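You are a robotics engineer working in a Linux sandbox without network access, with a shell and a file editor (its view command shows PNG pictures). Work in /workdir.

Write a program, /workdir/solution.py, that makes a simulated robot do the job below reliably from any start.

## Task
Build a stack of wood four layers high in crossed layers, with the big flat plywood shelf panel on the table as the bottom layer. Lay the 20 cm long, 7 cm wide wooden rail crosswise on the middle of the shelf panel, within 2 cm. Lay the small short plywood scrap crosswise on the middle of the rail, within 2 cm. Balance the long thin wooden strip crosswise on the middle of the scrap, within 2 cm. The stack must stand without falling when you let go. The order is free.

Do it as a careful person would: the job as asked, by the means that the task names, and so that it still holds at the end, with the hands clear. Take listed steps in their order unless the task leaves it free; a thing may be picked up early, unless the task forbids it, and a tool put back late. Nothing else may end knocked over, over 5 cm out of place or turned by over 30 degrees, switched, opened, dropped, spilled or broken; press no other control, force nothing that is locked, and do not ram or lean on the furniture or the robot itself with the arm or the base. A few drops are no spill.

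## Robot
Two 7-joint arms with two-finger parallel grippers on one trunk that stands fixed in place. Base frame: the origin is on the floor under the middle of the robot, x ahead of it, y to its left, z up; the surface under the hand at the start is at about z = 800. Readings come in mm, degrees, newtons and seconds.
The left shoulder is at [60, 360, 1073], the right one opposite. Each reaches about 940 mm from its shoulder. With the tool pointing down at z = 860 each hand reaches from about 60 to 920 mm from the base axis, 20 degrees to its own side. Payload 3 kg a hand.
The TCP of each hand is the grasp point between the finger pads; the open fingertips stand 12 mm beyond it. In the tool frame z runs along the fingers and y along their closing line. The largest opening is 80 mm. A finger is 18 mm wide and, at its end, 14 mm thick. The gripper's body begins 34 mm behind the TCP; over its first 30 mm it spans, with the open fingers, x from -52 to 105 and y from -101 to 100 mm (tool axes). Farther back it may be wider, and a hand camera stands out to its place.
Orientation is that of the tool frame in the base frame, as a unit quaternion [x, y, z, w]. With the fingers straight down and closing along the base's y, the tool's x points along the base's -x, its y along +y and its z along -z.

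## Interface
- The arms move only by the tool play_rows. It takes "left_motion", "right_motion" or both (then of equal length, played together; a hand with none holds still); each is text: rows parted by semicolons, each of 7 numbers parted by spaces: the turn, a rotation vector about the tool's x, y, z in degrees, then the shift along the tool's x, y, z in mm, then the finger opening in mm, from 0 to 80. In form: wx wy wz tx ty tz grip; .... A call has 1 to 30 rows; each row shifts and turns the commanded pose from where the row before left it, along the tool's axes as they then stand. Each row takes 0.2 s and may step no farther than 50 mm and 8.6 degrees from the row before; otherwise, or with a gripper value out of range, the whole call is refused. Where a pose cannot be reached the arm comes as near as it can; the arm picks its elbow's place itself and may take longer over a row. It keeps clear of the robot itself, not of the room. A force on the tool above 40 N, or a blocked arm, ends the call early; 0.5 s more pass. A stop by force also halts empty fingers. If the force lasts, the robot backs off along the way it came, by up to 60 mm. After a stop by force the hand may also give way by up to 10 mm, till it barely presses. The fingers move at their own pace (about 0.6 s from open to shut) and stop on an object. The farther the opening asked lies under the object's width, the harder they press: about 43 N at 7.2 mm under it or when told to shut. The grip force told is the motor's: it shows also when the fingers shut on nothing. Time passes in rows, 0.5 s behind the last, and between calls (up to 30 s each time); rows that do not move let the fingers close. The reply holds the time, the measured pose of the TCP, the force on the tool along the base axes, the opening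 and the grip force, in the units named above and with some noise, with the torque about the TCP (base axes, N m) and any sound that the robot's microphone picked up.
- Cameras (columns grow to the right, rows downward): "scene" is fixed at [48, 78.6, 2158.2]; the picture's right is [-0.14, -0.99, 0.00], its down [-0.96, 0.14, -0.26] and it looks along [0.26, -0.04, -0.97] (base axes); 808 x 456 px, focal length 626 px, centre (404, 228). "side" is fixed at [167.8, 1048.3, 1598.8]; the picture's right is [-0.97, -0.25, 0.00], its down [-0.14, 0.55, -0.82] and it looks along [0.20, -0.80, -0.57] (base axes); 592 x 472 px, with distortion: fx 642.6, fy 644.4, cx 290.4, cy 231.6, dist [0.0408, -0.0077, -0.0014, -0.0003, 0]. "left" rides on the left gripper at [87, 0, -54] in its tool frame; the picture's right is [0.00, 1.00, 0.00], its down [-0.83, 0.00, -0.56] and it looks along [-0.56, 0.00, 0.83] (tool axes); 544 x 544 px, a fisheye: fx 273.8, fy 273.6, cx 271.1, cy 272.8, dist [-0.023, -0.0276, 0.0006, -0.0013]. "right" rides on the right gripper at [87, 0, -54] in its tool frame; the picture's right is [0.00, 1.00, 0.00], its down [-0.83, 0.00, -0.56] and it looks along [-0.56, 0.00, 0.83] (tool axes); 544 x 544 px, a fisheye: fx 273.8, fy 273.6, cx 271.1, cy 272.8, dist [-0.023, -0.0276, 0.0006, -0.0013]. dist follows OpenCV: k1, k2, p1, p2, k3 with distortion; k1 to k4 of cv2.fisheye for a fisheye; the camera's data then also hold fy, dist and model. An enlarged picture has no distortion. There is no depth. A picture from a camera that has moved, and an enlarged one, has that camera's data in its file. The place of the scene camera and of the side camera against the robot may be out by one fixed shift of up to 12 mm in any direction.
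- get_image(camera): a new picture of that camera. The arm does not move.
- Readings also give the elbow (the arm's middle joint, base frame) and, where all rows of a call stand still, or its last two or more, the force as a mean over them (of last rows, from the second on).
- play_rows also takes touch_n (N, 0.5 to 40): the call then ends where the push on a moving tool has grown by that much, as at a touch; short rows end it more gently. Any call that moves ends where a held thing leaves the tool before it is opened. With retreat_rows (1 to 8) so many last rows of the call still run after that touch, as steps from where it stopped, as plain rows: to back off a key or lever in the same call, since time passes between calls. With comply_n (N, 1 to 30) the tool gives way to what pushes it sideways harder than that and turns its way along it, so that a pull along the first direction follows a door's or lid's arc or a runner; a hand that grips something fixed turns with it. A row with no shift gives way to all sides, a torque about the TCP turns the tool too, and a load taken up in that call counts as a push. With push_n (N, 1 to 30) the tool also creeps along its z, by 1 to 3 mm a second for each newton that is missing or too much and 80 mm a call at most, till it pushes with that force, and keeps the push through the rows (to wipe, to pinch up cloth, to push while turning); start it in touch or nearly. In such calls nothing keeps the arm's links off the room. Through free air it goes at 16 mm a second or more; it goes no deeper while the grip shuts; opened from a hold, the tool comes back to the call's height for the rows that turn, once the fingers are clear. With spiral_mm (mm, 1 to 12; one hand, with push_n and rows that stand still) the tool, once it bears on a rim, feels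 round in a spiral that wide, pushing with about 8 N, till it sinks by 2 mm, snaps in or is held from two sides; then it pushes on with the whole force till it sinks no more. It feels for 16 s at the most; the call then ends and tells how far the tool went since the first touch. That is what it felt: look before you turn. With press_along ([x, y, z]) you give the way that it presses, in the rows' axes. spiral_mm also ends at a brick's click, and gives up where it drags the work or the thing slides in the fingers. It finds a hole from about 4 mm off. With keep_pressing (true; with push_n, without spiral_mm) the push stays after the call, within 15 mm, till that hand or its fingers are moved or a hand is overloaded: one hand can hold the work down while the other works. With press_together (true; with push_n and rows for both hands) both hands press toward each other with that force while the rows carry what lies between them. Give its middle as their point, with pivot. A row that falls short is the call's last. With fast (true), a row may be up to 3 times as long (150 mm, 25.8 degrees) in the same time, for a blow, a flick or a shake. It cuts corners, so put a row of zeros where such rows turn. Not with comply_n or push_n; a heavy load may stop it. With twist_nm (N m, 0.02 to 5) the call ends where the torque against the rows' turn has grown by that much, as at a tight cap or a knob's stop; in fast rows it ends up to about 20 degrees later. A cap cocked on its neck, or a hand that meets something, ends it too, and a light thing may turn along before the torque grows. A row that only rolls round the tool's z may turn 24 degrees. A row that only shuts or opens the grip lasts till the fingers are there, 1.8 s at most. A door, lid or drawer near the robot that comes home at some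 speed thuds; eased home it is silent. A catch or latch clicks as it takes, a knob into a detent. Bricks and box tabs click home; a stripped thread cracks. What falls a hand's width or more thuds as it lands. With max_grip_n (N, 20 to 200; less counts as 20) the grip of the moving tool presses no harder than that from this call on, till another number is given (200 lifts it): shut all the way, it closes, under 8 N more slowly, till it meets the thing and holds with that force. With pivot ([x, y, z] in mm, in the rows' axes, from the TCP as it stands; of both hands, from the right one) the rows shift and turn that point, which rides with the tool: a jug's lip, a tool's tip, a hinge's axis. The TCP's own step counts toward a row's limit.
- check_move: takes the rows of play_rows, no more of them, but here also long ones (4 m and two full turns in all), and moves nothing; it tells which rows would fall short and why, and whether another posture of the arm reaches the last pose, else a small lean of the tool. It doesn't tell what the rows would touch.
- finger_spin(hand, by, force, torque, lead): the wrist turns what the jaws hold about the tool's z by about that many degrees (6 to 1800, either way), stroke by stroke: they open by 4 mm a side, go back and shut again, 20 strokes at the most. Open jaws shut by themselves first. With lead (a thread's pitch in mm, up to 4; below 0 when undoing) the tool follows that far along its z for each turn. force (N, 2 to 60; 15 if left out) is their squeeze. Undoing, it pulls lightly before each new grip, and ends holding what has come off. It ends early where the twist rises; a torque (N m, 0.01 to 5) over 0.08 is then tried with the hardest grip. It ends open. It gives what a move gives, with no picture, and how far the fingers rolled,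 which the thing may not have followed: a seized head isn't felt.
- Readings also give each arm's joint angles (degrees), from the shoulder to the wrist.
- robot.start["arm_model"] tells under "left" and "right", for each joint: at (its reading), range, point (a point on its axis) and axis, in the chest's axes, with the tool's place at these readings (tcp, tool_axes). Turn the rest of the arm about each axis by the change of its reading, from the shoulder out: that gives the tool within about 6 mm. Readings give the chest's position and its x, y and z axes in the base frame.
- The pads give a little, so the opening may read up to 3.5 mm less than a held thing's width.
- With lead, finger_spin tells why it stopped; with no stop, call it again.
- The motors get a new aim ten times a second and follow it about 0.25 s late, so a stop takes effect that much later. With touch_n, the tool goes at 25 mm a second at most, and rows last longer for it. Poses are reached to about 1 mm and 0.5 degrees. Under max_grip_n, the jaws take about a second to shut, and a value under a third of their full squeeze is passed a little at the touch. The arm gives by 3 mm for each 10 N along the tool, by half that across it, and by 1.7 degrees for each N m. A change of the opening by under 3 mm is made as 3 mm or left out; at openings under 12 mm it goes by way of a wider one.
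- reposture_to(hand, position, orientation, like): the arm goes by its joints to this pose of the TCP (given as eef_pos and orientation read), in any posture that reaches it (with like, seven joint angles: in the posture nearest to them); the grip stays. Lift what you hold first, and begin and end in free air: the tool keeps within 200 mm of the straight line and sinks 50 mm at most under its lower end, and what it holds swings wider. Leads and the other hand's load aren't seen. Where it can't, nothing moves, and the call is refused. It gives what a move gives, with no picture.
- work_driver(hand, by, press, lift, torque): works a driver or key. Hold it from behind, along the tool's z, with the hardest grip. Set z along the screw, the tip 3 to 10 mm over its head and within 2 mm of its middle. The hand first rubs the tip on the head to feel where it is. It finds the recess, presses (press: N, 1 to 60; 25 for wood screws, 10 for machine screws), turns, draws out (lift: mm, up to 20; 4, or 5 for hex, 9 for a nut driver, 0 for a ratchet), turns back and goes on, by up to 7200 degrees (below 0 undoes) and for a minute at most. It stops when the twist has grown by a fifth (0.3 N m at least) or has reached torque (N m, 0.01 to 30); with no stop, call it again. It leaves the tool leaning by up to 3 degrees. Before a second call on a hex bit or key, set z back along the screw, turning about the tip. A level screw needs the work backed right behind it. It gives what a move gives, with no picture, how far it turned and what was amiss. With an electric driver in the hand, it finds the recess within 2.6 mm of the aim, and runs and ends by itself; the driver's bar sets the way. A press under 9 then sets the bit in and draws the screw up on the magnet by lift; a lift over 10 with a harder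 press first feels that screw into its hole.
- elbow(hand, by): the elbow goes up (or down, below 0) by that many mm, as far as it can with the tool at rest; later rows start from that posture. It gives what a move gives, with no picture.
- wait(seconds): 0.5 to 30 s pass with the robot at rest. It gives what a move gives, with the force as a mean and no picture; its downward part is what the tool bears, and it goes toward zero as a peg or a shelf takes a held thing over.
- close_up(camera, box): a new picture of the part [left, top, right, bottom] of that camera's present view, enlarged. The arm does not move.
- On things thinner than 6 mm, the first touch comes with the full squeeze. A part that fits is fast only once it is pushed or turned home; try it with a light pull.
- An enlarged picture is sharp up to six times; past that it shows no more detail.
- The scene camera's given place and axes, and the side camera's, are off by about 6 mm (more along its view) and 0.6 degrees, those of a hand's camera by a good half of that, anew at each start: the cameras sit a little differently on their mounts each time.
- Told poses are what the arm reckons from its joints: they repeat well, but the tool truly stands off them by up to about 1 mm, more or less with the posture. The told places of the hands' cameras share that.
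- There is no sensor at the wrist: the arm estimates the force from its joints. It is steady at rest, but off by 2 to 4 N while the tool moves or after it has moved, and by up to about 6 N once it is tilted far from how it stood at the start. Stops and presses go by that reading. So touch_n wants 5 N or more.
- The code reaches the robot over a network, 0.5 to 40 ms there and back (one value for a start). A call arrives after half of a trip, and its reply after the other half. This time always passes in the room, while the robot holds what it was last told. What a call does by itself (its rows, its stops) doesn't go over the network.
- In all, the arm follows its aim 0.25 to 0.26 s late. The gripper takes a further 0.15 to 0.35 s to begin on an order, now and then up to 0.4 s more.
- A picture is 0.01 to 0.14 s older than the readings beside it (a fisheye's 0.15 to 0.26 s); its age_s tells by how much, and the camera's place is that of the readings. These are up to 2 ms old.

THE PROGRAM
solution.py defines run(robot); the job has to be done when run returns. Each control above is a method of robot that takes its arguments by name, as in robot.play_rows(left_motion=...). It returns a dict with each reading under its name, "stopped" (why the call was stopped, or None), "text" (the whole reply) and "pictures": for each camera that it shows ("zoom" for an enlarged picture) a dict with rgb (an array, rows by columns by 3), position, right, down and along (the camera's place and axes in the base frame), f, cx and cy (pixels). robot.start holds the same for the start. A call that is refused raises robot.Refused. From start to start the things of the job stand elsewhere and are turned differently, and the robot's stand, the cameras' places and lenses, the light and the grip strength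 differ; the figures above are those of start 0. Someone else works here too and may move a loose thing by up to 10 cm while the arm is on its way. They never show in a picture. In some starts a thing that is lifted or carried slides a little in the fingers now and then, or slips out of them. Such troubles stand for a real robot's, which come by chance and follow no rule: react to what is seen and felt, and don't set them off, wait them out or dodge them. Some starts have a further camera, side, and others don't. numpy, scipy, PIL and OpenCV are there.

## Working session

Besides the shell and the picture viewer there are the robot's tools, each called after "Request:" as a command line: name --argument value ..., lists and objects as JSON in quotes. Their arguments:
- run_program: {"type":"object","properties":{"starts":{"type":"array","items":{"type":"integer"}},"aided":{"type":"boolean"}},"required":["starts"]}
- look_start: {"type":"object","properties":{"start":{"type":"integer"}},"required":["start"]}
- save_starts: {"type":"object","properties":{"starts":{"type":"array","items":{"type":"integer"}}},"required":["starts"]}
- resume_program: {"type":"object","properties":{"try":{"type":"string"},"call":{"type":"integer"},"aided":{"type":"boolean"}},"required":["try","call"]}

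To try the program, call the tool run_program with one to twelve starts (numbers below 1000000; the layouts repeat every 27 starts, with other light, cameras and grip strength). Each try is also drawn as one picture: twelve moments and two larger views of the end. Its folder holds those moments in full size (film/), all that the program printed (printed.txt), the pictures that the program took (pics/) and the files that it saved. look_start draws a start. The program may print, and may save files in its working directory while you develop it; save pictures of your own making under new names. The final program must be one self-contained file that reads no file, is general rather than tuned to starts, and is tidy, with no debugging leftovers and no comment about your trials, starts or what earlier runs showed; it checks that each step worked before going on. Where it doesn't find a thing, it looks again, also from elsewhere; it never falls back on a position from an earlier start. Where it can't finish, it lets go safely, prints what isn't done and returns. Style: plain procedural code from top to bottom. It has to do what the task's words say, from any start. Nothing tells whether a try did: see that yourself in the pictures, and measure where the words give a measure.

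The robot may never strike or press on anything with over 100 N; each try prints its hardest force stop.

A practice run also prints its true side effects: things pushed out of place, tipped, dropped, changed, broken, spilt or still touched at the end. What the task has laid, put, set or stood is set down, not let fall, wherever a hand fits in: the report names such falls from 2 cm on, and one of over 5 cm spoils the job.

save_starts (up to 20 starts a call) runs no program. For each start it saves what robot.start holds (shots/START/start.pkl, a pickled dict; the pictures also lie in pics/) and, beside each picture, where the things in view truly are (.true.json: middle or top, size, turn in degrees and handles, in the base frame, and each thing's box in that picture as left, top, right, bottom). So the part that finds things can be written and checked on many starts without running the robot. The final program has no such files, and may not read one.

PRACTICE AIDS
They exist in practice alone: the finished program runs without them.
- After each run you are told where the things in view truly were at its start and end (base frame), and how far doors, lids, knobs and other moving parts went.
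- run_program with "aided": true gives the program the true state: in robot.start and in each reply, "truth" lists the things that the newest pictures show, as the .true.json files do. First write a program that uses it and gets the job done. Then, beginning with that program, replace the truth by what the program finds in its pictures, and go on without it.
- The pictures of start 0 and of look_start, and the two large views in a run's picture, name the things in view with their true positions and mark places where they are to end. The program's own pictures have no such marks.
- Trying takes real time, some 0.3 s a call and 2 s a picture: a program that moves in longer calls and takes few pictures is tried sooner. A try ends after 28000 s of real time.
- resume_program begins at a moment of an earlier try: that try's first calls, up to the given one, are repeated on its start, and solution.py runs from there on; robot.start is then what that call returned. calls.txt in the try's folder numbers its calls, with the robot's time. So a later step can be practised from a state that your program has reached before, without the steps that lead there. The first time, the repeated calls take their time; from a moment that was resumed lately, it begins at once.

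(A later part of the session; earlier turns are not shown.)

Request:
run_program --starts '[214,210,202,200,196,212,199,192,198]'

```text
start 214: the program ran to its end; ended at 294 s after 164 calls; force stops 0; side effects: none; picture: runs/035_start214/film.png
truly, at the start (base frame, mm): fir rail middle [485.0, 298.0, 809.0], turned -180.0 degrees; plywood shelf panel middle [360.0, -170.0, 809.0], turned 90.0 degrees; plywood scrap middle [718.0, 362.0, 809.0], turned 180.0 degrees; fir trim strip middle [349.0, 361.0, 806.0], turned 180.0 degrees; brad nailer middle [556.0, 59.0, 966.0], turned 78.0 degrees; beige brad nailer trigger middle [550.0, 31.0, 960.0], slid to -0.0 (shut 0.0, open 7.0); beige brad nailer depth dial middle [597.0, 149.0, 1068.0], turned to 90.0 degrees (shut 0.0, open 180.0); beige brad nailer safety tip middle [582.0, 182.0, 1058.0], slid to -0.0 (shut 0.0, open 7.0); pack two left latch middle [506.0, 17.0, 824.0], turned to -0.0 degrees (shut 0.0, open 8.0); beige impact driver square bit middle [677.0, 42.0, 1008.0], turned to 0.0 degrees (shut 0.0, open 360.0); battery pack middle [545.0, 9.0, 821.0], turned 78.0 degrees; tape measure middle [515.0, 165.0, 833.0], turned 160.0 degrees; pack two right latch middle [584.0, 1.0, 824.0], turned to -0.0 degrees (shut 0.0, open 8.0); screw carton lid middle [656.0, 217.0, 1035.0], turned to 147.1 degrees (shut 0.0, open 175.0); screw carton first flap middle [728.0, 147.0, 1030.0], turned to 55.0 degrees (shut 0.0, open 170.0); beige impact driver direction switch middle [733.0, -61.0, 971.0], slid to 4.0 (shut -4.0, open 4.0)
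truly, at the end (base frame, mm): fir rail middle [360.0, -169.0, 827.0], turned -180.0 degrees; plywood shelf panel middle [360.0, -170.0, 809.0], turned 90.0 degrees; plywood scrap middle [361.0, -169.0, 845.0], turned 90.0 degrees; fir trim strip middle [361.0, -167.0, 860.0], turned 179.0 degrees; beige brad nailer trigger middle [550.0, 31.0, 960.0], slid to -0.0 (shut 0.0, open 7.0); brad nailer middle [556.0, 59.0, 966.0], turned 78.0 degrees; pack two left latch middle [506.0, 17.0, 824.0], turned to -0.0 degrees (shut 0.0, open 8.0); battery pack middle [545.0, 9.0, 821.0], turned 78.0 degrees; pack two right latch middle [584.0, 1.0, 824.0], turned to -0.0 degrees (shut 0.0, open 8.0); beige brad nailer depth dial middle [597.0, 149.0, 1068.0], turned to 90.0 degrees (shut 0.0, open 180.0); beige impact driver square bit middle [677.0, 42.0, 1008.0], turned to 0.0 degrees (shut 0.0, open 360.0); beige brad nailer safety tip middle [582.0, 182.0, 1058.0], slid to -0.0 (shut 0.0, open 7.0); glue bottle middle [645.0, -56.0, 817.0], turned -12.0 degrees; tape measure middle [515.0, 165.0, 833.0], turned 160.0 degrees; beige impact driver direction switch middle [733.0, -61.0, 971.0], slid to 4.0 (shut -4.0, open 4.0); glue bottle cap middle [659.0, 10.0, 817.0], turned -12.0 degrees
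truly, parts that move: beige brad nailer trigger slides from 0 (shut) to 7 (open) mm: -0 at the start, -0 to -0 on the way, -0 at the end; beige brad nailer depth dial turns from 0 (shut) to 180 (open) degrees: 90 at the start, 90 to 90 on the way, 90 at the end; beige brad nailer safety tip slides from 0 (shut) to 7 (open) mm: -0 at the start, -0 to -0 on the way, -0 at the end; pack two left latch turns from 0 (shut) to 8 (open) degrees: -0 at the start, -0 to -0 on the way, -0 at the end; beige impact driver square bit turns from 0 (shut) to 360 (open) degrees: 0 at the start, 0 to 0 on the way, 0 at the end; pack two right latch turns from 0 (shut) to 8 (open) degrees: -0 at the start, -0 to -0 on the way, -0 at the end; screw carton lid turns from 0 (shut) to 175 (open) degrees: 147.1 at the start, 147.1 to 147.1 on the way, 147.1 at the end; screw carton first flap turns from 0 (shut) to 170 (open) degrees: 55 at the start, 55 to 55 on the way, 55 at the end
The stack stands.

start 210: the program ran to its end; ended at 247 s after 149 calls; force stops 0; side effects: none; picture: runs/035_start210/film.png
truly, at the start (base frame, mm): fir rail middle [320.0, 160.0, 809.0], turned -180.0 degrees; plywood shelf panel middle [360.0, -170.0, 809.0], turned 90.0 degrees; plywood scrap middle [670.0, 311.0, 809.0], turned -180.0 degrees; fir trim strip middle [454.0, 349.0, 806.0], turned -180.0 degrees; beige brad nailer trigger middle [550.0, 32.0, 960.0], slid to -0.0 (shut 0.0, open 7.0); brad nailer middle [556.0, 60.0, 966.0], turned 78.0 degrees; pack two left latch middle [506.0, 17.0, 824.0], turned to -0.0 degrees (shut 0.0, open 8.0); battery pack middle [545.0, 9.0, 821.0], turned 78.0 degrees; beige impact driver square bit middle [677.0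, 42.0, 1008.0], turned to 0.0 degrees (shut 0.0, open 360.0); beige brad nailer safety tip middle [582.0, 182.0, 1058.0], slid to -0.0 (shut 0.0, open 7.0); glue bottle middle [645.0, -55.0, 817.0], turned -12.0 degrees; beige impact driver direction switch middle [733.0, -61.0, 971.0], slid to 4.0 (shut -4.0, open 4.0); beige impact driver trigger middle [736.0, -56.0, 949.0], slid to -0.0 (shut 0.0, open 7.0); impact driver middle [738.0, -61.0, 942.0], turned 121.0 degrees; glue bottle cap middle [659.0, 11.0, 817.0], turned -12.0 degrees; screw carton lid middle [656.0, 217.0, 1035.0], turned to 147.1 degrees (shut 0.0, open 175.0)
truly, at the end (base frame, mm): fir rail middle [361.0, -168.0, 827.0], turned -180.0 degrees; plywood shelf panel middle [360.0, -170.0, 809.0], turned 90.0 degrees; plywood scrap middle [361.0, -168.0, 845.0], turned 90.0 degrees; fir trim strip middle [360.0, -169.0, 860.0], turned 180.0 degrees; beige brad nailer trigger middle [550.0, 32.0, 960.0], slid to -0.0 (shut 0.0, open 7.0); brad nailer middle [556.0, 60.0, 966.0], turned 78.0 degrees; pack two left latch middle [506.0, 17.0, 824.0], turned to -0.0 degrees (shut 0.0, open 8.0); battery pack middle [545.0, 9.0, 821.0], turned 78.0 degrees; beige impact driver square bit middle [677.0, 42.0, 1008.0], turned to 0.0 degrees (shut 0.0, open 360.0); glue bottle middle [645.0, -55.0, 817.0], turned -12.0 degrees; beige brad nailer safety tip middle [582.0, 182.0, 1058.0], slid to -0.0 (shut 0.0, open 7.0); tape measure middle [515.0, 165.0, 833.0], turned 160.0 degrees; beige impact driver direction switch middle [733.0, -61.0, 971.0], slid to 4.0 (shut -4.0, open 4.0); glue bottle cap middle [659.0, 11.0, 817.0], turned -12.0 degrees; beige impact driver trigger middle [736.0,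 -56.0, 949.0], slid to -0.0 (shut 0.0, open 7.0); impact driver middle [738.0, -61.0, 942.0], turned 121.0 degrees
truly, parts that move: beige brad nailer trigger slides from 0 (shut) to 7 (open) mm: -0 at the start, -0 to -0 on the way, -0 at the end; pack two left latch turns from 0 (shut) to 8 (open) degrees: -0 at the start, -0 to -0 on the way, -0 at the end; beige impact driver square bit turns from 0 (shut) to 360 (open) degrees: 0 at the start, 0 to 0 on the way, 0 at the end; beige brad nailer safety tip slides from 0 (shut) to 7 (open) mm: -0 at the start, -0 to -0 on the way, -0 at the end; beige impact driver direction switch slides from -4 (shut) to 4 (open) mm: 4 at the start, 4 to 4 on the way, 4 at the end; beige impact driver trigger slides from 0 (shut) to 7 (open) mm: -0 at the start, -0 to -0 on the way, -0 at the end; screw carton lid turns from 0 (shut) to 175 (open) degrees: 147.1 at the start, 147.1 to 147.1 on the way, 147.1 at the end; pack one left latch turns from 0 (shut) to 8 (open) degrees: -0 at the start, -0 to -0 on the way, -0 at the end
The stack stands.

start 202: the program ran to its end; ended at 241 s after 141 calls; force stops 0; side effects: none; picture: runs/035_start202/film.png
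truly, at the start (base frame, mm): fir rail middle [291.0, 195.0, 809.0], turned 180.0 degrees; plywood shelf panel middle [360.0, -120.0, 809.0], turned 90.0 degrees; plywood scrap middle [536.0, 287.0, 809.0], turned 180.0 degrees; fir trim strip middle [489.0, 365.0, 806.0], turned 180.0 degrees; brad nailer middle [556.0, 109.0, 966.0], turned 78.0 degrees; beige brad nailer trigger middle [550.0, 81.0, 960.0], slid to -0.0 (shut 0.0, open 7.0); pack two left latch middle [506.0, 67.0, 824.0], turned to -0.0 degrees (shut 0.0, open 8.0); battery pack middle [545.0, 59.0, 821.0], turned 78.0 degrees; beige brad nailer depth dial middle [597.0, 199.0, 1068.0], turned to 90.0 degrees (shut 0.0, open 180.0); pack two right latch middle [584.0, 51.0, 824.0], turned to -0.0 degrees (shut 0.0, open 8.0); beige brad nailer safety tip middle [582.0, 232.0, 1058.0], slid to -0.0 (shut 0.0, open 7.0); beige impact driver square bit middle [677.0, 92.0, 1008.0], turned to 0.0 degrees (shut 0.0, open 360.0); screw carton lid middle [656.0, 267.0, 1035.0], turned to 147.1 degrees (shut 0.0, open 175.0); tape measure middle [515.0, 215.0, 833.0], turned 160.0 degrees; glue bottle middle [645.0, -6.0, 817.0], turned -12.0 degrees; beige impact driver direction switch middle [733.0, -11.0, 971.0], slid to 4.0 (shut -4.0, open 4.0)
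truly, at the end (base frame, mm): fir rail middle [362.0, -119.0, 827.0], turned -180.0 degrees; plywood shelf panel middle [360.0, -120.0, 809.0], turned 90.0 degrees; plywood scrap middle [362.0, -121.0, 845.0], turned 91.0 degrees; fir trim strip middle [363.0, -121.0, 860.0], turned -180.0 degrees; beige brad nailer trigger middle [550.0, 81.0, 960.0], slid to -0.0 (shut 0.0, open 7.0); brad nailer middle [556.0, 109.0, 966.0], turned 78.0 degrees; pack two left latch middle [506.0, 67.0, 824.0], turned to -0.0 degrees (shut 0.0, open 8.0); battery pack middle [545.0, 59.0, 821.0], turned 78.0 degrees; pack two right latch middle [584.0, 51.0, 824.0], turned to -0.0 degrees (shut 0.0, open 8.0); beige brad nailer depth dial middle [597.0, 199.0, 1068.0], turned to 90.0 degrees (shut 0.0, open 180.0); beige impact driver square bit middle [677.0, 92.0, 1008.0], turned to 0.0 degrees (shut 0.0, open 360.0); glue bottle middle [645.0, -6.0, 817.0], turned -12.0 degrees; beige brad nailer safety tip middle [582.0, 232.0, 1058.0], slid to -0.0 (shut 0.0, open 7.0); tape measure middle [515.0, 215.0, 833.0], turned 160.0 degrees; beige impact driver direction switch middle [733.0, -11.0, 971.0], slid to 4.0 (shut -4.0, open 4.0); glue bottle cap middle [659.0, 60.0, 817.0], turned -12.0 degrees
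truly, parts that move: beige brad nailer trigger slides from 0 (shut) to 7 (open) mm: -0 at the start, -0 to -0 on the way, -0 at the end; pack two left latch turns from 0 (shut) to 8 (open) degrees: -0 at the start, -0 to -0 on the way, -0 at the end; beige brad nailer depth dial turns from 0 (shut) to 180 (open) degrees: 90 at the start, 90 to 90 on the way, 90 at the end; pack two right latch turns from 0 (shut) to 8 (open) degrees: -0 at the start, -0 to -0 on the way, -0 at the end; beige brad nailer safety tip slides from 0 (shut) to 7 (open) mm: -0 at the start, -0 to -0 on the way, -0 at the end; beige impact driver square bit turns from 0 (shut) to 360 (open) degrees: 0 at the start, 0 to 0 on the way, 0 at the end; screw carton lid turns from 0 (shut) to 175 (open) degrees: 147.1 at the start, 147.1 to 147.1 on the way, 147.1 at the end; beige impact driver direction switch slides from -4 (shut) to 4 (open) mm: 4 at the start, 4 to 4 on the way, 4 at the end
The stack stands.

start 200: the program ran to its end; ended at 219 s after 128 calls; force stops 0; side effects: none; picture: runs/035_start200/film.png
truly, at the start (base frame, mm): fir rail middle [343.0, 185.0, 809.0], turned -180.0 degrees; plywood shelf panel middle [313.0, -192.0, 809.0], turned 85.0 degrees; plywood scrap middle [391.0, 368.0, 809.0], turned -180.0 degrees; fir trim strip middle [478.0, 267.0, 806.0], turned 180.0 degrees; brad nailer middle [556.0, 59.0, 966.0], turned 78.0 degrees; beige brad nailer trigger middle [550.0, 31.0, 960.0], slid to -0.0 (shut 0.0, open 7.0); beige brad nailer depth dial middle [597.0, 149.0, 1068.0], turned to 90.0 degrees (shut 0.0, open 180.0); pack two left latch middle [506.0, 17.0, 824.0], turned to -0.0 degrees (shut 0.0, open 8.0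); beige brad nailer safety tip middle [582.0, 182.0, 1058.0], slid to -0.0 (shut 0.0, open 7.0); battery pack middle [545.0, 9.0, 821.0], turned 78.0 degrees; beige impact driver square bit middle [677.0, 42.0, 1008.0], turned to 0.0 degrees (shut 0.0, open 360.0); screw carton lid middle [656.0, 217.0, 1035.0], turned to 147.1 degrees (shut 0.0, open 175.0); tape measure middle [515.0, 165.0, 833.0], turned 160.0 degrees; screw carton second flap middle [749.0, 243.0, 1023.0], turned to 36.0 degrees (shut 0.0, open 170.0); glue bottle middle [645.0, -56.0, 817.0], turned -12.0 degrees; glue bottle cap middle [659.0, 10.0, 817.0], turned -12.0 degrees
truly, at the end (base frame, mm): fir rail middle [311.0, -192.0, 827.0], turned 175.0 degrees; plywood shelf panel middle [313.0, -192.0, 809.0], turned 85.0 degrees; plywood scrap middle [311.0, -193.0, 845.0], turned 85.0 degrees; fir trim strip middle [310.0, -191.0, 860.0], turned 175.0 degrees; beige brad nailer trigger middle [550.0, 31.0, 960.0], slid to -0.0 (shut 0.0, open 7.0); brad nailer middle [556.0, 59.0, 966.0], turned 78.0 degrees; pack two left latch middle [506.0, 17.0, 824.0], turned to -0.0 degrees (shut 0.0, open 8.0); battery pack middle [545.0, 9.0, 821.0], turned 78.0 degrees; beige brad nailer depth dial middle [597.0, 149.0, 1068.0], turned to 90.0 degrees (shut 0.0, open 180.0); glue bottle middle [645.0, -56.0, 817.0], turned -12.0 degrees; beige impact driver square bit middle [677.0, 42.0, 1008.0], turned to 0.0 degrees (shut 0.0, open 360.0); tape measure middle [515.0, 165.0, 833.0], turned 160.0 degrees; beige brad nailer safety tip middle [582.0, 182.0, 1058.0], slid to -0.0 (shut 0.0, open 7.0); glue bottle cap middle [659.0, 10.0, 817.0], turned -12.0 degrees; beige impact driver direction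 switch middle [733.0, -61.0, 971.0], slid to 4.0 (shut -4.0, open 4.0)
truly, parts that move: beige brad nailer trigger slides from 0 (shut) to 7 (open) mm: -0 at the start, -0 to -0 on the way, -0 at the end; beige brad nailer depth dial turns from 0 (shut) to 180 (open) degrees: 90 at the start, 90 to 90 on the way, 90 at the end; pack two left latch turns from 0 (shut) to 8 (open) degrees: -0 at the start, -0 to -0 on the way, -0 at the end; beige brad nailer safety tip slides from 0 (shut) to 7 (open) mm: -0 at the start, -0 to -0 on the way, -0 at the end; beige impact driver square bit turns from 0 (shut) to 360 (open) degrees: 0 at the start, 0 to 0 on the way, 0 at the end; screw carton lid turns from 0 (shut) to 175 (open) degrees: 147.1 at the start, 147.1 to 147.1 on the way, 147.1 at the end; screw carton second flap turns from 0 (shut) to 170 (open) degrees: 36 at the start, 36 to 36 on the way, 36 at the end; beige impact driver trigger slides from 0 (shut) to 7 (open) mm: -0 at the start, -0 to -0 on the way, -0 at the end
The stack stands.

start 196: the program ran to its end; ended at 246 s after 141 calls; force stops 0; side effects: none; picture: runs/035_start196/film.png
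truly, at the start (base frame, mm): fir rail middle [406.0, 396.0, 809.0], turned -180.0 degrees; plywood shelf panel middle [367.0, -100.0, 809.0], turned 94.0 degrees; plywood scrap middle [614.0, 377.0, 809.0], turned 180.0 degrees; fir trim strip middle [535.0, 298.0, 806.0], turned 180.0 degrees; beige brad nailer trigger middle [600.0, 81.0, 960.0], slid to -0.0 (shut 0.0, open 7.0); brad nailer middle [606.0, 109.0, 966.0], turned 78.0 degrees; pack two left latch middle [556.0, 67.0, 824.0], turned to -0.0 degrees (shut 0.0, open 8.0); battery pack middle [595.0, 59.0, 821.0], turned 78.0 degrees; pack two right latch middle [634.0, 51.0, 824.0], turned to -0.0 degrees (shut 0.0, open 8.0); beige brad nailer depth dial middle [647.0, 199.0, 1068.0], turned to 90.0 degrees (shut 0.0, open 180.0); beige brad nailer safety tip middle [632.0, 232.0, 1058.0], slid to -0.0 (shut 0.0, open 7.0); beige impact driver square bit middle [727.0, 92.0, 1008.0], turned to 0.0 degrees (shut 0.0, open 360.0); tape measure middle [565.0, 215.0, 833.0], turned 160.0 degrees; glue bottle middle [695.0, -6.0, 817.0], turned -12.0 degrees; glue bottle cap middle [709.0, 60.0, 817.0], turned -12.0 degrees; beige impact driver trigger middle [785.0, -7.0, 949.0], slid to -0.0 (shut 0.0, open 7.0)
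truly, at the end (base frame, mm): fir rail middle [366.0, -99.0, 827.0], turned -175.0 degrees; plywood shelf panel middle [367.0, -100.0, 809.0], turned 94.0 degrees; plywood scrap middle [367.0, -97.0, 845.0], turned 95.0 degrees; fir trim strip middle [370.0, -96.0, 860.0], turned -175.0 degrees; beige brad nailer trigger middle [600.0, 81.0, 960.0], slid to -0.0 (shut 0.0, open 7.0); brad nailer middle [606.0, 109.0, 966.0], turned 78.0 degrees; pack two left latch middle [556.0, 67.0, 824.0], turned to -0.0 degrees (shut 0.0, open 8.0); battery pack middle [595.0, 59.0, 821.0], turned 78.0 degrees; pack two right latch middle [634.0, 51.0, 824.0], turned to -0.0 degrees (shut 0.0, open 8.0); beige brad nailer depth dial middle [647.0, 199.0, 1068.0], turned to 90.0 degrees (shut 0.0, open 180.0); beige brad nailer safety tip middle [632.0, 232.0, 1058.0], slid to -0.0 (shut 0.0, open 7.0); tape measure middle [565.0, 215.0, 833.0], turned 160.0 degrees; beige impact driver square bit middle [727.0, 92.0, 1008.0], turned to 0.0 degrees (shut 0.0, open 360.0); glue bottle middle [695.0, -6.0, 817.0], turned -12.0 degrees; glue bottle cap middle [709.0, 60.0, 817.0], turned -12.0 degrees; beige impact driver trigger middle [785.0, -7.0, 949.0], slid to -0.0 (shut 0.0, open 7.0)
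truly, parts that move: beige brad nailer trigger slides from 0 (shut) to 7 (open) mm: -0 at the start, -0 to -0 on the way, -0 at the end; pack two left latch turns from 0 (shut) to 8 (open) degrees: -0 at the start, -0 to -0 on the way, -0 at the end; pack two right latch turns from 0 (shut) to 8 (open) degrees: -0 at the start, -0 to -0 on the way, -0 at the end; beige brad nailer depth dial turns from 0 (shut) to 180 (open) degrees: 90 at the start, 90 to 90 on the way, 90 at the end; beige brad nailer safety tip slides from 0 (shut) to 7 (open) mm: -0 at the start, -0 to -0 on the way, -0 at the end; beige impact driver square bit turns from 0 (shut) to 360 (open) degrees: 0 at the start, 0 to 0 on the way, 0 at the end; beige impact driver trigger slides from 0 (shut) to 7 (open) mm: -0 at the start, -0 to -0 on the way, -0 at the end; screw carton lid turns from 0 (shut) to 175 (open) degrees: 147.1 at the start, 147.1 to 147.1 on the way, 147.1 at the end
The stack stands.

start 212: the program ran to its end; ended at 307 s after 189 calls; force stops 0; side effects: none; picture: runs/035_start212/film.png
truly, at the start (base frame, mm): fir rail middle [344.0, 212.0, 809.0], turned 180.0 degrees; plywood shelf panel middle [410.0, -170.0, 809.0], turned 90.0 degrees; plywood scrap middle [574.0, 255.0, 809.0], turned 180.0 degrees; fir trim strip middle [365.0, 301.0, 806.0], turned 180.0 degrees; brad nailer middle [606.0, 59.0, 966.0], turned 78.0 degrees; beige brad nailer trigger middle [600.0, 31.0, 960.0], slid to -0.0 (shut 0.0, open 7.0); beige brad nailer safety tip middle [632.0, 182.0, 1058.0], slid to -0.0 (shut 0.0, open 7.0); pack two left latch middle [556.0, 17.0, 824.0], turned to -0.0 degrees (shut 0.0, open 8.0); beige brad nailer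 depth dial middle [647.0, 149.0, 1068.0], turned to 90.0 degrees (shut 0.0, open 180.0); screw carton lid middle [706.0, 217.0, 1035.0], turned to 147.1 degrees (shut 0.0, open 175.0); battery pack middle [595.0, 9.0, 821.0], turned 78.0 degrees; beige impact driver square bit middle [727.0, 42.0, 1008.0], turned to 0.0 degrees (shut 0.0, open 360.0); tape measure middle [565.0, 165.0, 833.0], turned 160.0 degrees; glue bottle middle [695.0, -56.0, 817.0], turned -12.0 degrees; screw carton second flap middle [799.0, 243.0, 1023.0], turned to 36.0 degrees (shut 0.0, open 170.0); beige impact driver direction switch middle [783.0, -61.0, 971.0], slid to 4.0 (shut -4.0, open 4.0)
truly, at the end (base frame, mm): fir rail middle [411.0, -168.0, 827.0], turned 180.0 degrees; plywood shelf panel middle [410.0, -170.0, 809.0], turned 90.0 degrees; plywood scrap middle [412.0, -167.0, 845.0], turned 90.0 degrees; fir trim strip middle [412.0, -167.0, 860.0], turned -179.0 degrees; beige brad nailer trigger middle [600.0, 31.0, 960.0], slid to -0.0 (shut 0.0, open 7.0); brad nailer middle [606.0, 59.0, 966.0], turned 78.0 degrees; pack two left latch middle [556.0, 17.0, 824.0], turned to -0.0 degrees (shut 0.0, open 8.0); battery pack middle [595.0, 9.0, 821.0], turned 78.0 degrees; beige brad nailer depth dial middle [647.0, 149.0, 1068.0], turned to 90.0 degrees (shut 0.0, open 180.0); beige impact driver square bit middle [727.0, 42.0, 1008.0], turned to 0.0 degrees (shut 0.0, open 360.0); beige brad nailer safety tip middle [632.0, 182.0, 1058.0], slid to -0.0 (shut 0.0, open 7.0); glue bottle middle [695.0, -56.0, 817.0], turned -12.0 degrees; tape measure middle [565.0, 165.0, 833.0], turned 160.0 degrees; beige impact driver direction switch middle [783.0, -61.0, 971.0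], slid to 4.0 (shut -4.0, open 4.0); glue bottle cap middle [709.0, 10.0, 817.0], turned -12.0 degrees; beige impact driver trigger middle [785.0, -57.0, 949.0], slid to -0.0 (shut 0.0, open 7.0)
truly, parts that move: beige brad nailer trigger slides from 0 (shut) to 7 (open) mm: -0 at the start, -0 to -0 on the way, -0 at the end; beige brad nailer safety tip slides from 0 (shut) to 7 (open) mm: -0 at the start, -0 to -0 on the way, -0 at the end; pack two left latch turns from 0 (shut) to 8 (open) degrees: -0 at the start, -0 to -0 on the way, -0 at the end; beige brad nailer depth dial turns from 0 (shut) to 180 (open) degrees: 90 at the start, 90 to 90 on the way, 90 at the end; screw carton lid turns from 0 (shut) to 175 (open) degrees: 147.1 at the start, 147.1 to 147.1 on the way, 147.1 at the end; beige impact driver square bit turns from 0 (shut) to 360 (open) degrees: 0 at the start, 0 to 0 on the way, 0 at the end; screw carton second flap turns from 0 (shut) to 170 (open) degrees: 36 at the start, 36 to 36 on the way, 36 at the end; beige impact driver direction switch slides from -4 (shut) to 4 (open) mm: 4 at the start, 4 to 4 on the way, 4 at the end
The stack stands.

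start 199: the program ran to its end; ended at 316 s after 210 calls; force stops 0; side effects: none; picture: runs/035_start199/film.png
truly, at the start (base frame, mm): fir rail middle [362.0, 177.0, 809.0], turned -180.0 degrees; plywood shelf panel middle [360.0, -120.0, 809.0], turned 90.0 degrees; plywood scrap middle [407.0, 272.0, 809.0], turned -180.0 degrees; fir trim strip middle [401.0, 343.0, 806.0], turned -180.0 degrees; beige brad nailer safety tip middle [582.0, 232.0, 1058.0], slid to -0.0 (shut 0.0, open 7.0); screw carton lid middle [656.0, 267.0, 1035.0], turned to 147.1 degrees (shut 0.0, open 175.0); beige brad nailer trigger middle [550.0, 82.0, 960.0], slid to -0.0 (shut 0.0, open 7.0); brad nailer middle [556.0, 110.0, 966.0], turned 78.0 degrees; beige brad nailer depth dial middle [597.0, 199.0, 1068.0], turned to 90.0 degrees (shut 0.0, open 180.0); screw carton second flap middle [749.0, 294.0, 1023.0], turned to 36.0 degrees (shut 0.0, open 170.0); pack two left latch middle [506.0, 67.0, 824.0], turned to -0.0 degrees (shut 0.0, open 8.0); battery pack middle [545.0, 59.0, 821.0], turned 78.0 degrees; beige impact driver square bit middle [677.0, 92.0, 1008.0], turned to 0.0 degrees (shut 0.0, open 360.0); pack two right latch middle [584.0, 51.0, 824.0], turned to -0.0 degrees (shut 0.0, open 8.0); tape measure middle [515.0, 215.0, 833.0], turned 160.0 degrees; beige impact driver direction switch middle [733.0, -11.0, 971.0], slid to 4.0 (shut -4.0, open 4.0)
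truly, at the end (base frame, mm): fir rail middle [360.0, -118.0, 827.0], turned -180.0 degrees; plywood shelf panel middle [360.0, -120.0, 809.0], turned 90.0 degrees; plywood scrap middle [359.0, -119.0, 845.0], turned -90.0 degrees; fir trim strip middle [359.0, -119.0, 860.0], turned -180.0 degrees; beige brad nailer trigger middle [550.0, 82.0, 960.0], slid to -0.0 (shut 0.0, open 7.0); brad nailer middle [556.0, 110.0, 966.0], turned 78.0 degrees; pack two left latch middle [506.0, 67.0, 824.0], turned to -0.0 degrees (shut 0.0, open 8.0); battery pack middle [545.0, 59.0, 821.0], turned 78.0 degrees; pack two right latch middle [584.0, 51.0, 824.0], turned to -0.0 degrees (shut 0.0, open 8.0); beige brad nailer depth dial middle [597.0, 199.0, 1068.0], turned to 90.0 degrees (shut 0.0, open 180.0); beige impact driver square bit middle [677.0, 92.0, 1008.0], turned to 0.0 degrees (shut 0.0, open 360.0); glue bottle middle [645.0, -5.0, 817.0], turned -12.0 degrees; beige brad nailer safety tip middle [582.0, 232.0, 1058.0], slid to -0.0 (shut 0.0, open 7.0); tape measure middle [515.0, 215.0, 833.0], turned 160.0 degrees; beige impact driver direction switch middle [733.0, -11.0, 971.0], slid to 4.0 (shut -4.0, open 4.0); glue bottle cap middle [659.0, 61.0, 817.0], turned -12.0 degrees
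truly, parts that move: beige brad nailer safety tip slides from 0 (shut) to 7 (open) mm: -0 at the start, -0 to -0 on the way, -0 at the end; screw carton lid turns from 0 (shut) to 175 (open) degrees: 147.1 at the start, 147.1 to 147.1 on the way, 147.1 at the end; beige brad nailer trigger slides from 0 (shut) to 7 (open) mm: -0 at the start, -0 to -0 on the way, -0 at the end; beige brad nailer depth dial turns from 0 (shut) to 180 (open) degrees: 90 at the start, 90 to 90 on the way, 90 at the end; screw carton second flap turns from 0 (shut) to 170 (open) degrees: 36 at the start, 36 to 36 on the way, 36 at the end; pack two left latch turns from 0 (shut) to 8 (open) degrees: -0 at the start, -0 to -0 on the way, -0 at the end; beige impact driver square bit turns from 0 (shut) to 360 (open) degrees: 0 at the start, 0 to 0 on the way, 0 at the end; pack two right latch turns from 0 (shut) to 8 (open) degrees: -0 at the start, -0 to -0 on the way, -0 at the end
The stack stands.

start 192: the program ran to its end; ended at 277 s after 165 calls; force stops 0; side effects: none; picture: runs/035_start192/film.png
truly, at the start (base frame, mm): fir rail middle [363.0, 159.0, 809.0], turned -180.0 degrees; plywood shelf panel middle [368.0, -147.0, 809.0], turned 97.0 degrees; plywood scrap middle [727.0, 340.0, 809.0], turned 180.0 degrees; fir trim strip middle [543.0, 243.0, 806.0], turned 180.0 degrees; brad nailer middle [606.0, 59.0, 966.0], turned 78.0 degrees; beige brad nailer trigger middle [600.0, 31.0, 960.0], slid to -0.0 (shut 0.0, open 7.0); beige brad nailer safety tip middle [632.0, 182.0, 1058.0], slid to -0.0 (shut 0.0, open 7.0); beige brad nailer depth dial middle [647.0, 149.0, 1068.0], turned to 90.0 degrees (shut 0.0, open 180.0);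 tape measure middle [565.0, 165.0, 833.0], turned 160.0 degrees; pack two left latch middle [556.0, 17.0, 824.0], turned to -0.0 degrees (shut 0.0, open 8.0); battery pack middle [595.0, 9.0, 821.0], turned 78.0 degrees; screw carton lid middle [706.0, 217.0, 1035.0], turned to 147.1 degrees (shut 0.0, open 175.0); beige impact driver square bit middle [727.0, 42.0, 1008.0], turned to 0.0 degrees (shut 0.0, open 360.0); pack two right latch middle [634.0, 1.0, 824.0], turned to -0.0 degrees (shut 0.0, open 8.0); beige impact driver direction switch middle [783.0, -61.0, 971.0], slid to 4.0 (shut -4.0, open 4.0); glue bottle middle [695.0, -56.0, 817.0], turned -12.0 degrees
truly, at the end (base frame, mm): fir rail middle [367.0, -146.0, 827.0], turned -173.0 degrees; plywood shelf panel middle [368.0, -147.0, 809.0], turned 97.0 degrees; plywood scrap middle [367.0, -147.0, 845.0], turned 97.0 degrees; fir trim strip middle [366.0, -147.0, 860.0], turned -173.0 degrees; beige brad nailer trigger middle [600.0, 31.0, 960.0], slid to -0.0 (shut 0.0, open 7.0); brad nailer middle [606.0, 59.0, 966.0], turned 78.0 degrees; pack two left latch middle [556.0, 17.0, 824.0], turned to -0.0 degrees (shut 0.0, open 8.0); battery pack middle [595.0, 9.0, 821.0], turned 78.0 degrees; pack two right latch middle [634.0, 1.0, 824.0], turned to -0.0 degrees (shut 0.0, open 8.0); beige brad nailer depth dial middle [647.0, 149.0, 1068.0], turned to 90.0 degrees (shut 0.0, open 180.0); beige brad nailer safety tip middle [632.0, 182.0, 1058.0], slid to -0.0 (shut 0.0, open 7.0); tape measure middle [565.0, 165.0, 833.0], turned 160.0 degrees; beige impact driver square bit middle [727.0, 42.0, 1008.0], turned to 0.0 degrees (shut 0.0, open 360.0); glue bottle middle [695.0, -56.0, 817.0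], turned -12.0 degrees; glue bottle cap middle [709.0, 10.0, 817.0], turned -12.0 degrees; beige impact driver trigger middle [785.0, -57.0, 949.0], slid to -0.0 (shut 0.0, open 7.0)
truly, parts that move: beige brad nailer trigger slides from 0 (shut) to 7 (open) mm: -0 at the start, -0 to -0 on the way, -0 at the end; beige brad nailer safety tip slides from 0 (shut) to 7 (open) mm: -0 at the start, -0 to -0 on the way, -0 at the end; beige brad nailer depth dial turns from 0 (shut) to 180 (open) degrees: 90 at the start, 90 to 90 on the way, 90 at the end; pack two left latch turns from 0 (shut) to 8 (open) degrees: -0 at the start, -0 to -0 on the way, -0 at the end; screw carton lid turns from 0 (shut) to 175 (open) degrees: 147.1 at the start, 147.1 to 147.1 on the way, 147.1 at the end; beige impact driver square bit turns from 0 (shut) to 360 (open) degrees: 0 at the start, 0 to 0 on the way, 0 at the end; pack two right latch turns from 0 (shut) to 8 (open) degrees: -0 at the start, -0 to -0 on the way, -0 at the end; beige impact driver direction switch slides from -4 (shut) to 4 (open) mm: 4 at the start, 4 to 4 on the way, 4 at the end
The stack stands.

start 198: the program ran to its end; ended at 238 s after 141 calls; force stops 0; side effects: none; picture: runs/035_start198/film.png
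truly, at the start (base frame, mm): fir rail middle [366.0, 179.0, 809.0], turned -180.0 degrees; plywood shelf panel middle [410.0, -120.0, 809.0], turned 90.0 degrees; plywood scrap middle [699.0, 407.0, 809.0], turned 180.0 degrees; fir trim strip middle [365.0, 317.0, 806.0], turned 180.0 degrees; brad nailer middle [606.0, 109.0, 966.0], turned 78.0 degrees; beige brad nailer trigger middle [600.0, 81.0, 960.0], slid to -0.0 (shut 0.0, open 7.0); pack two left latch middle [556.0, 67.0, 824.0], turned to -0.0 degrees (shut 0.0, open 8.0); beige brad nailer safety tip middle [632.0, 232.0, 1058.0], slid to -0.0 (shut 0.0, open 7.0); beige brad nailer depth dial middle [647.0, 199.0, 1068.0], turned to 90.0 degrees (shut 0.0, open 180.0); battery pack middle [595.0, 59.0, 821.0], turned 78.0 degrees; beige impact driver square bit middle [727.0, 92.0, 1008.0], turned to 0.0 degrees (shut 0.0, open 360.0); tape measure middle [565.0, 215.0, 833.0], turned 160.0 degrees; screw carton lid middle [706.0, 267.0, 1035.0], turned to 147.1 degrees (shut 0.0, open 175.0); beige impact driver direction switch middle [783.0, -11.0, 971.0], slid to 4.0 (shut -4.0, open 4.0); glue bottle middle [695.0, -6.0, 817.0], turned -12.0 degrees; beige impact driver trigger middle [785.0, -7.0, 949.0], slid to -0.0 (shut 0.0, open 7.0)
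truly, at the end (base frame, mm): fir rail middle [409.0, -118.0, 827.0], turned -180.0 degrees; plywood shelf panel middle [410.0, -120.0, 809.0], turned 90.0 degrees; plywood scrap middle [409.0, -119.0, 845.0], turned 90.0 degrees; fir trim strip middle [408.0, -119.0, 860.0], turned -180.0 degrees; beige brad nailer trigger middle [600.0, 81.0, 960.0], slid to -0.0 (shut 0.0, open 7.0); brad nailer middle [606.0, 109.0, 966.0], turned 78.0 degrees; pack two left latch middle [556.0, 67.0, 824.0], turned to -0.0 degrees (shut 0.0, open 8.0); battery pack middle [595.0, 59.0, 821.0], turned 78.0 degrees; beige brad nailer depth dial middle [647.0, 199.0, 1068.0], turned to 90.0 degrees (shut 0.0, open 180.0); beige impact driver square bit middle [727.0, 92.0, 1008.0], turned to 0.0 degrees (shut 0.0, open 360.0); glue bottle middle [695.0, -6.0, 817.0], turned -12.0 degrees; beige brad nailer safety tip middle [632.0, 232.0, 1058.0], slid to -0.0 (shut 0.0, open 7.0); tape measure middle [565.0, 215.0, 833.0], turned 160.0 degrees; beige impact driver direction switch middle [783.0, -11.0, 971.0], slid to 4.0 (shut -4.0, open 4.0); glue bottle cap middle [709.0, 60.0, 817.0], turned -12.0 degrees; beige impact driver trigger middle [785.0, -7.0, 949.0], slid to -0.0 (shut 0.0, open 7.0)
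truly, parts that move: beige brad nailer trigger slides from 0 (shut) to 7 (open) mm: -0 at the start, -0 to -0 on the way, -0 at the end; pack two left latch turns from 0 (shut) to 8 (open) degrees: -0 at the start, -0 to -0 on the way, -0 at the end; beige brad nailer safety tip slides from 0 (shut) to 7 (open) mm: -0 at the start, -0 to -0 on the way, -0 at the end; beige brad nailer depth dial turns from 0 (shut) to 180 (open) degrees: 90 at the start, 90 to 90 on the way, 90 at the end; beige impact driver square bit turns from 0 (shut) to 360 (open) degrees: 0 at the start, 0 to 0 on the way, 0 at the end; screw carton lid turns from 0 (shut) to 175 (open) degrees: 147.1 at the start, 147.1 to 147.1 on the way, 147.1 at the end; beige impact driver direction switch slides from -4 (shut) to 4 (open) mm: 4 at the start, 4 to 4 on the way, 4 at the end; beige impact driver trigger slides from 0 (shut) to 7 (open) mm: -0 at the start, -0 to -0 on the way, -0 at the end
The stack stands.
```

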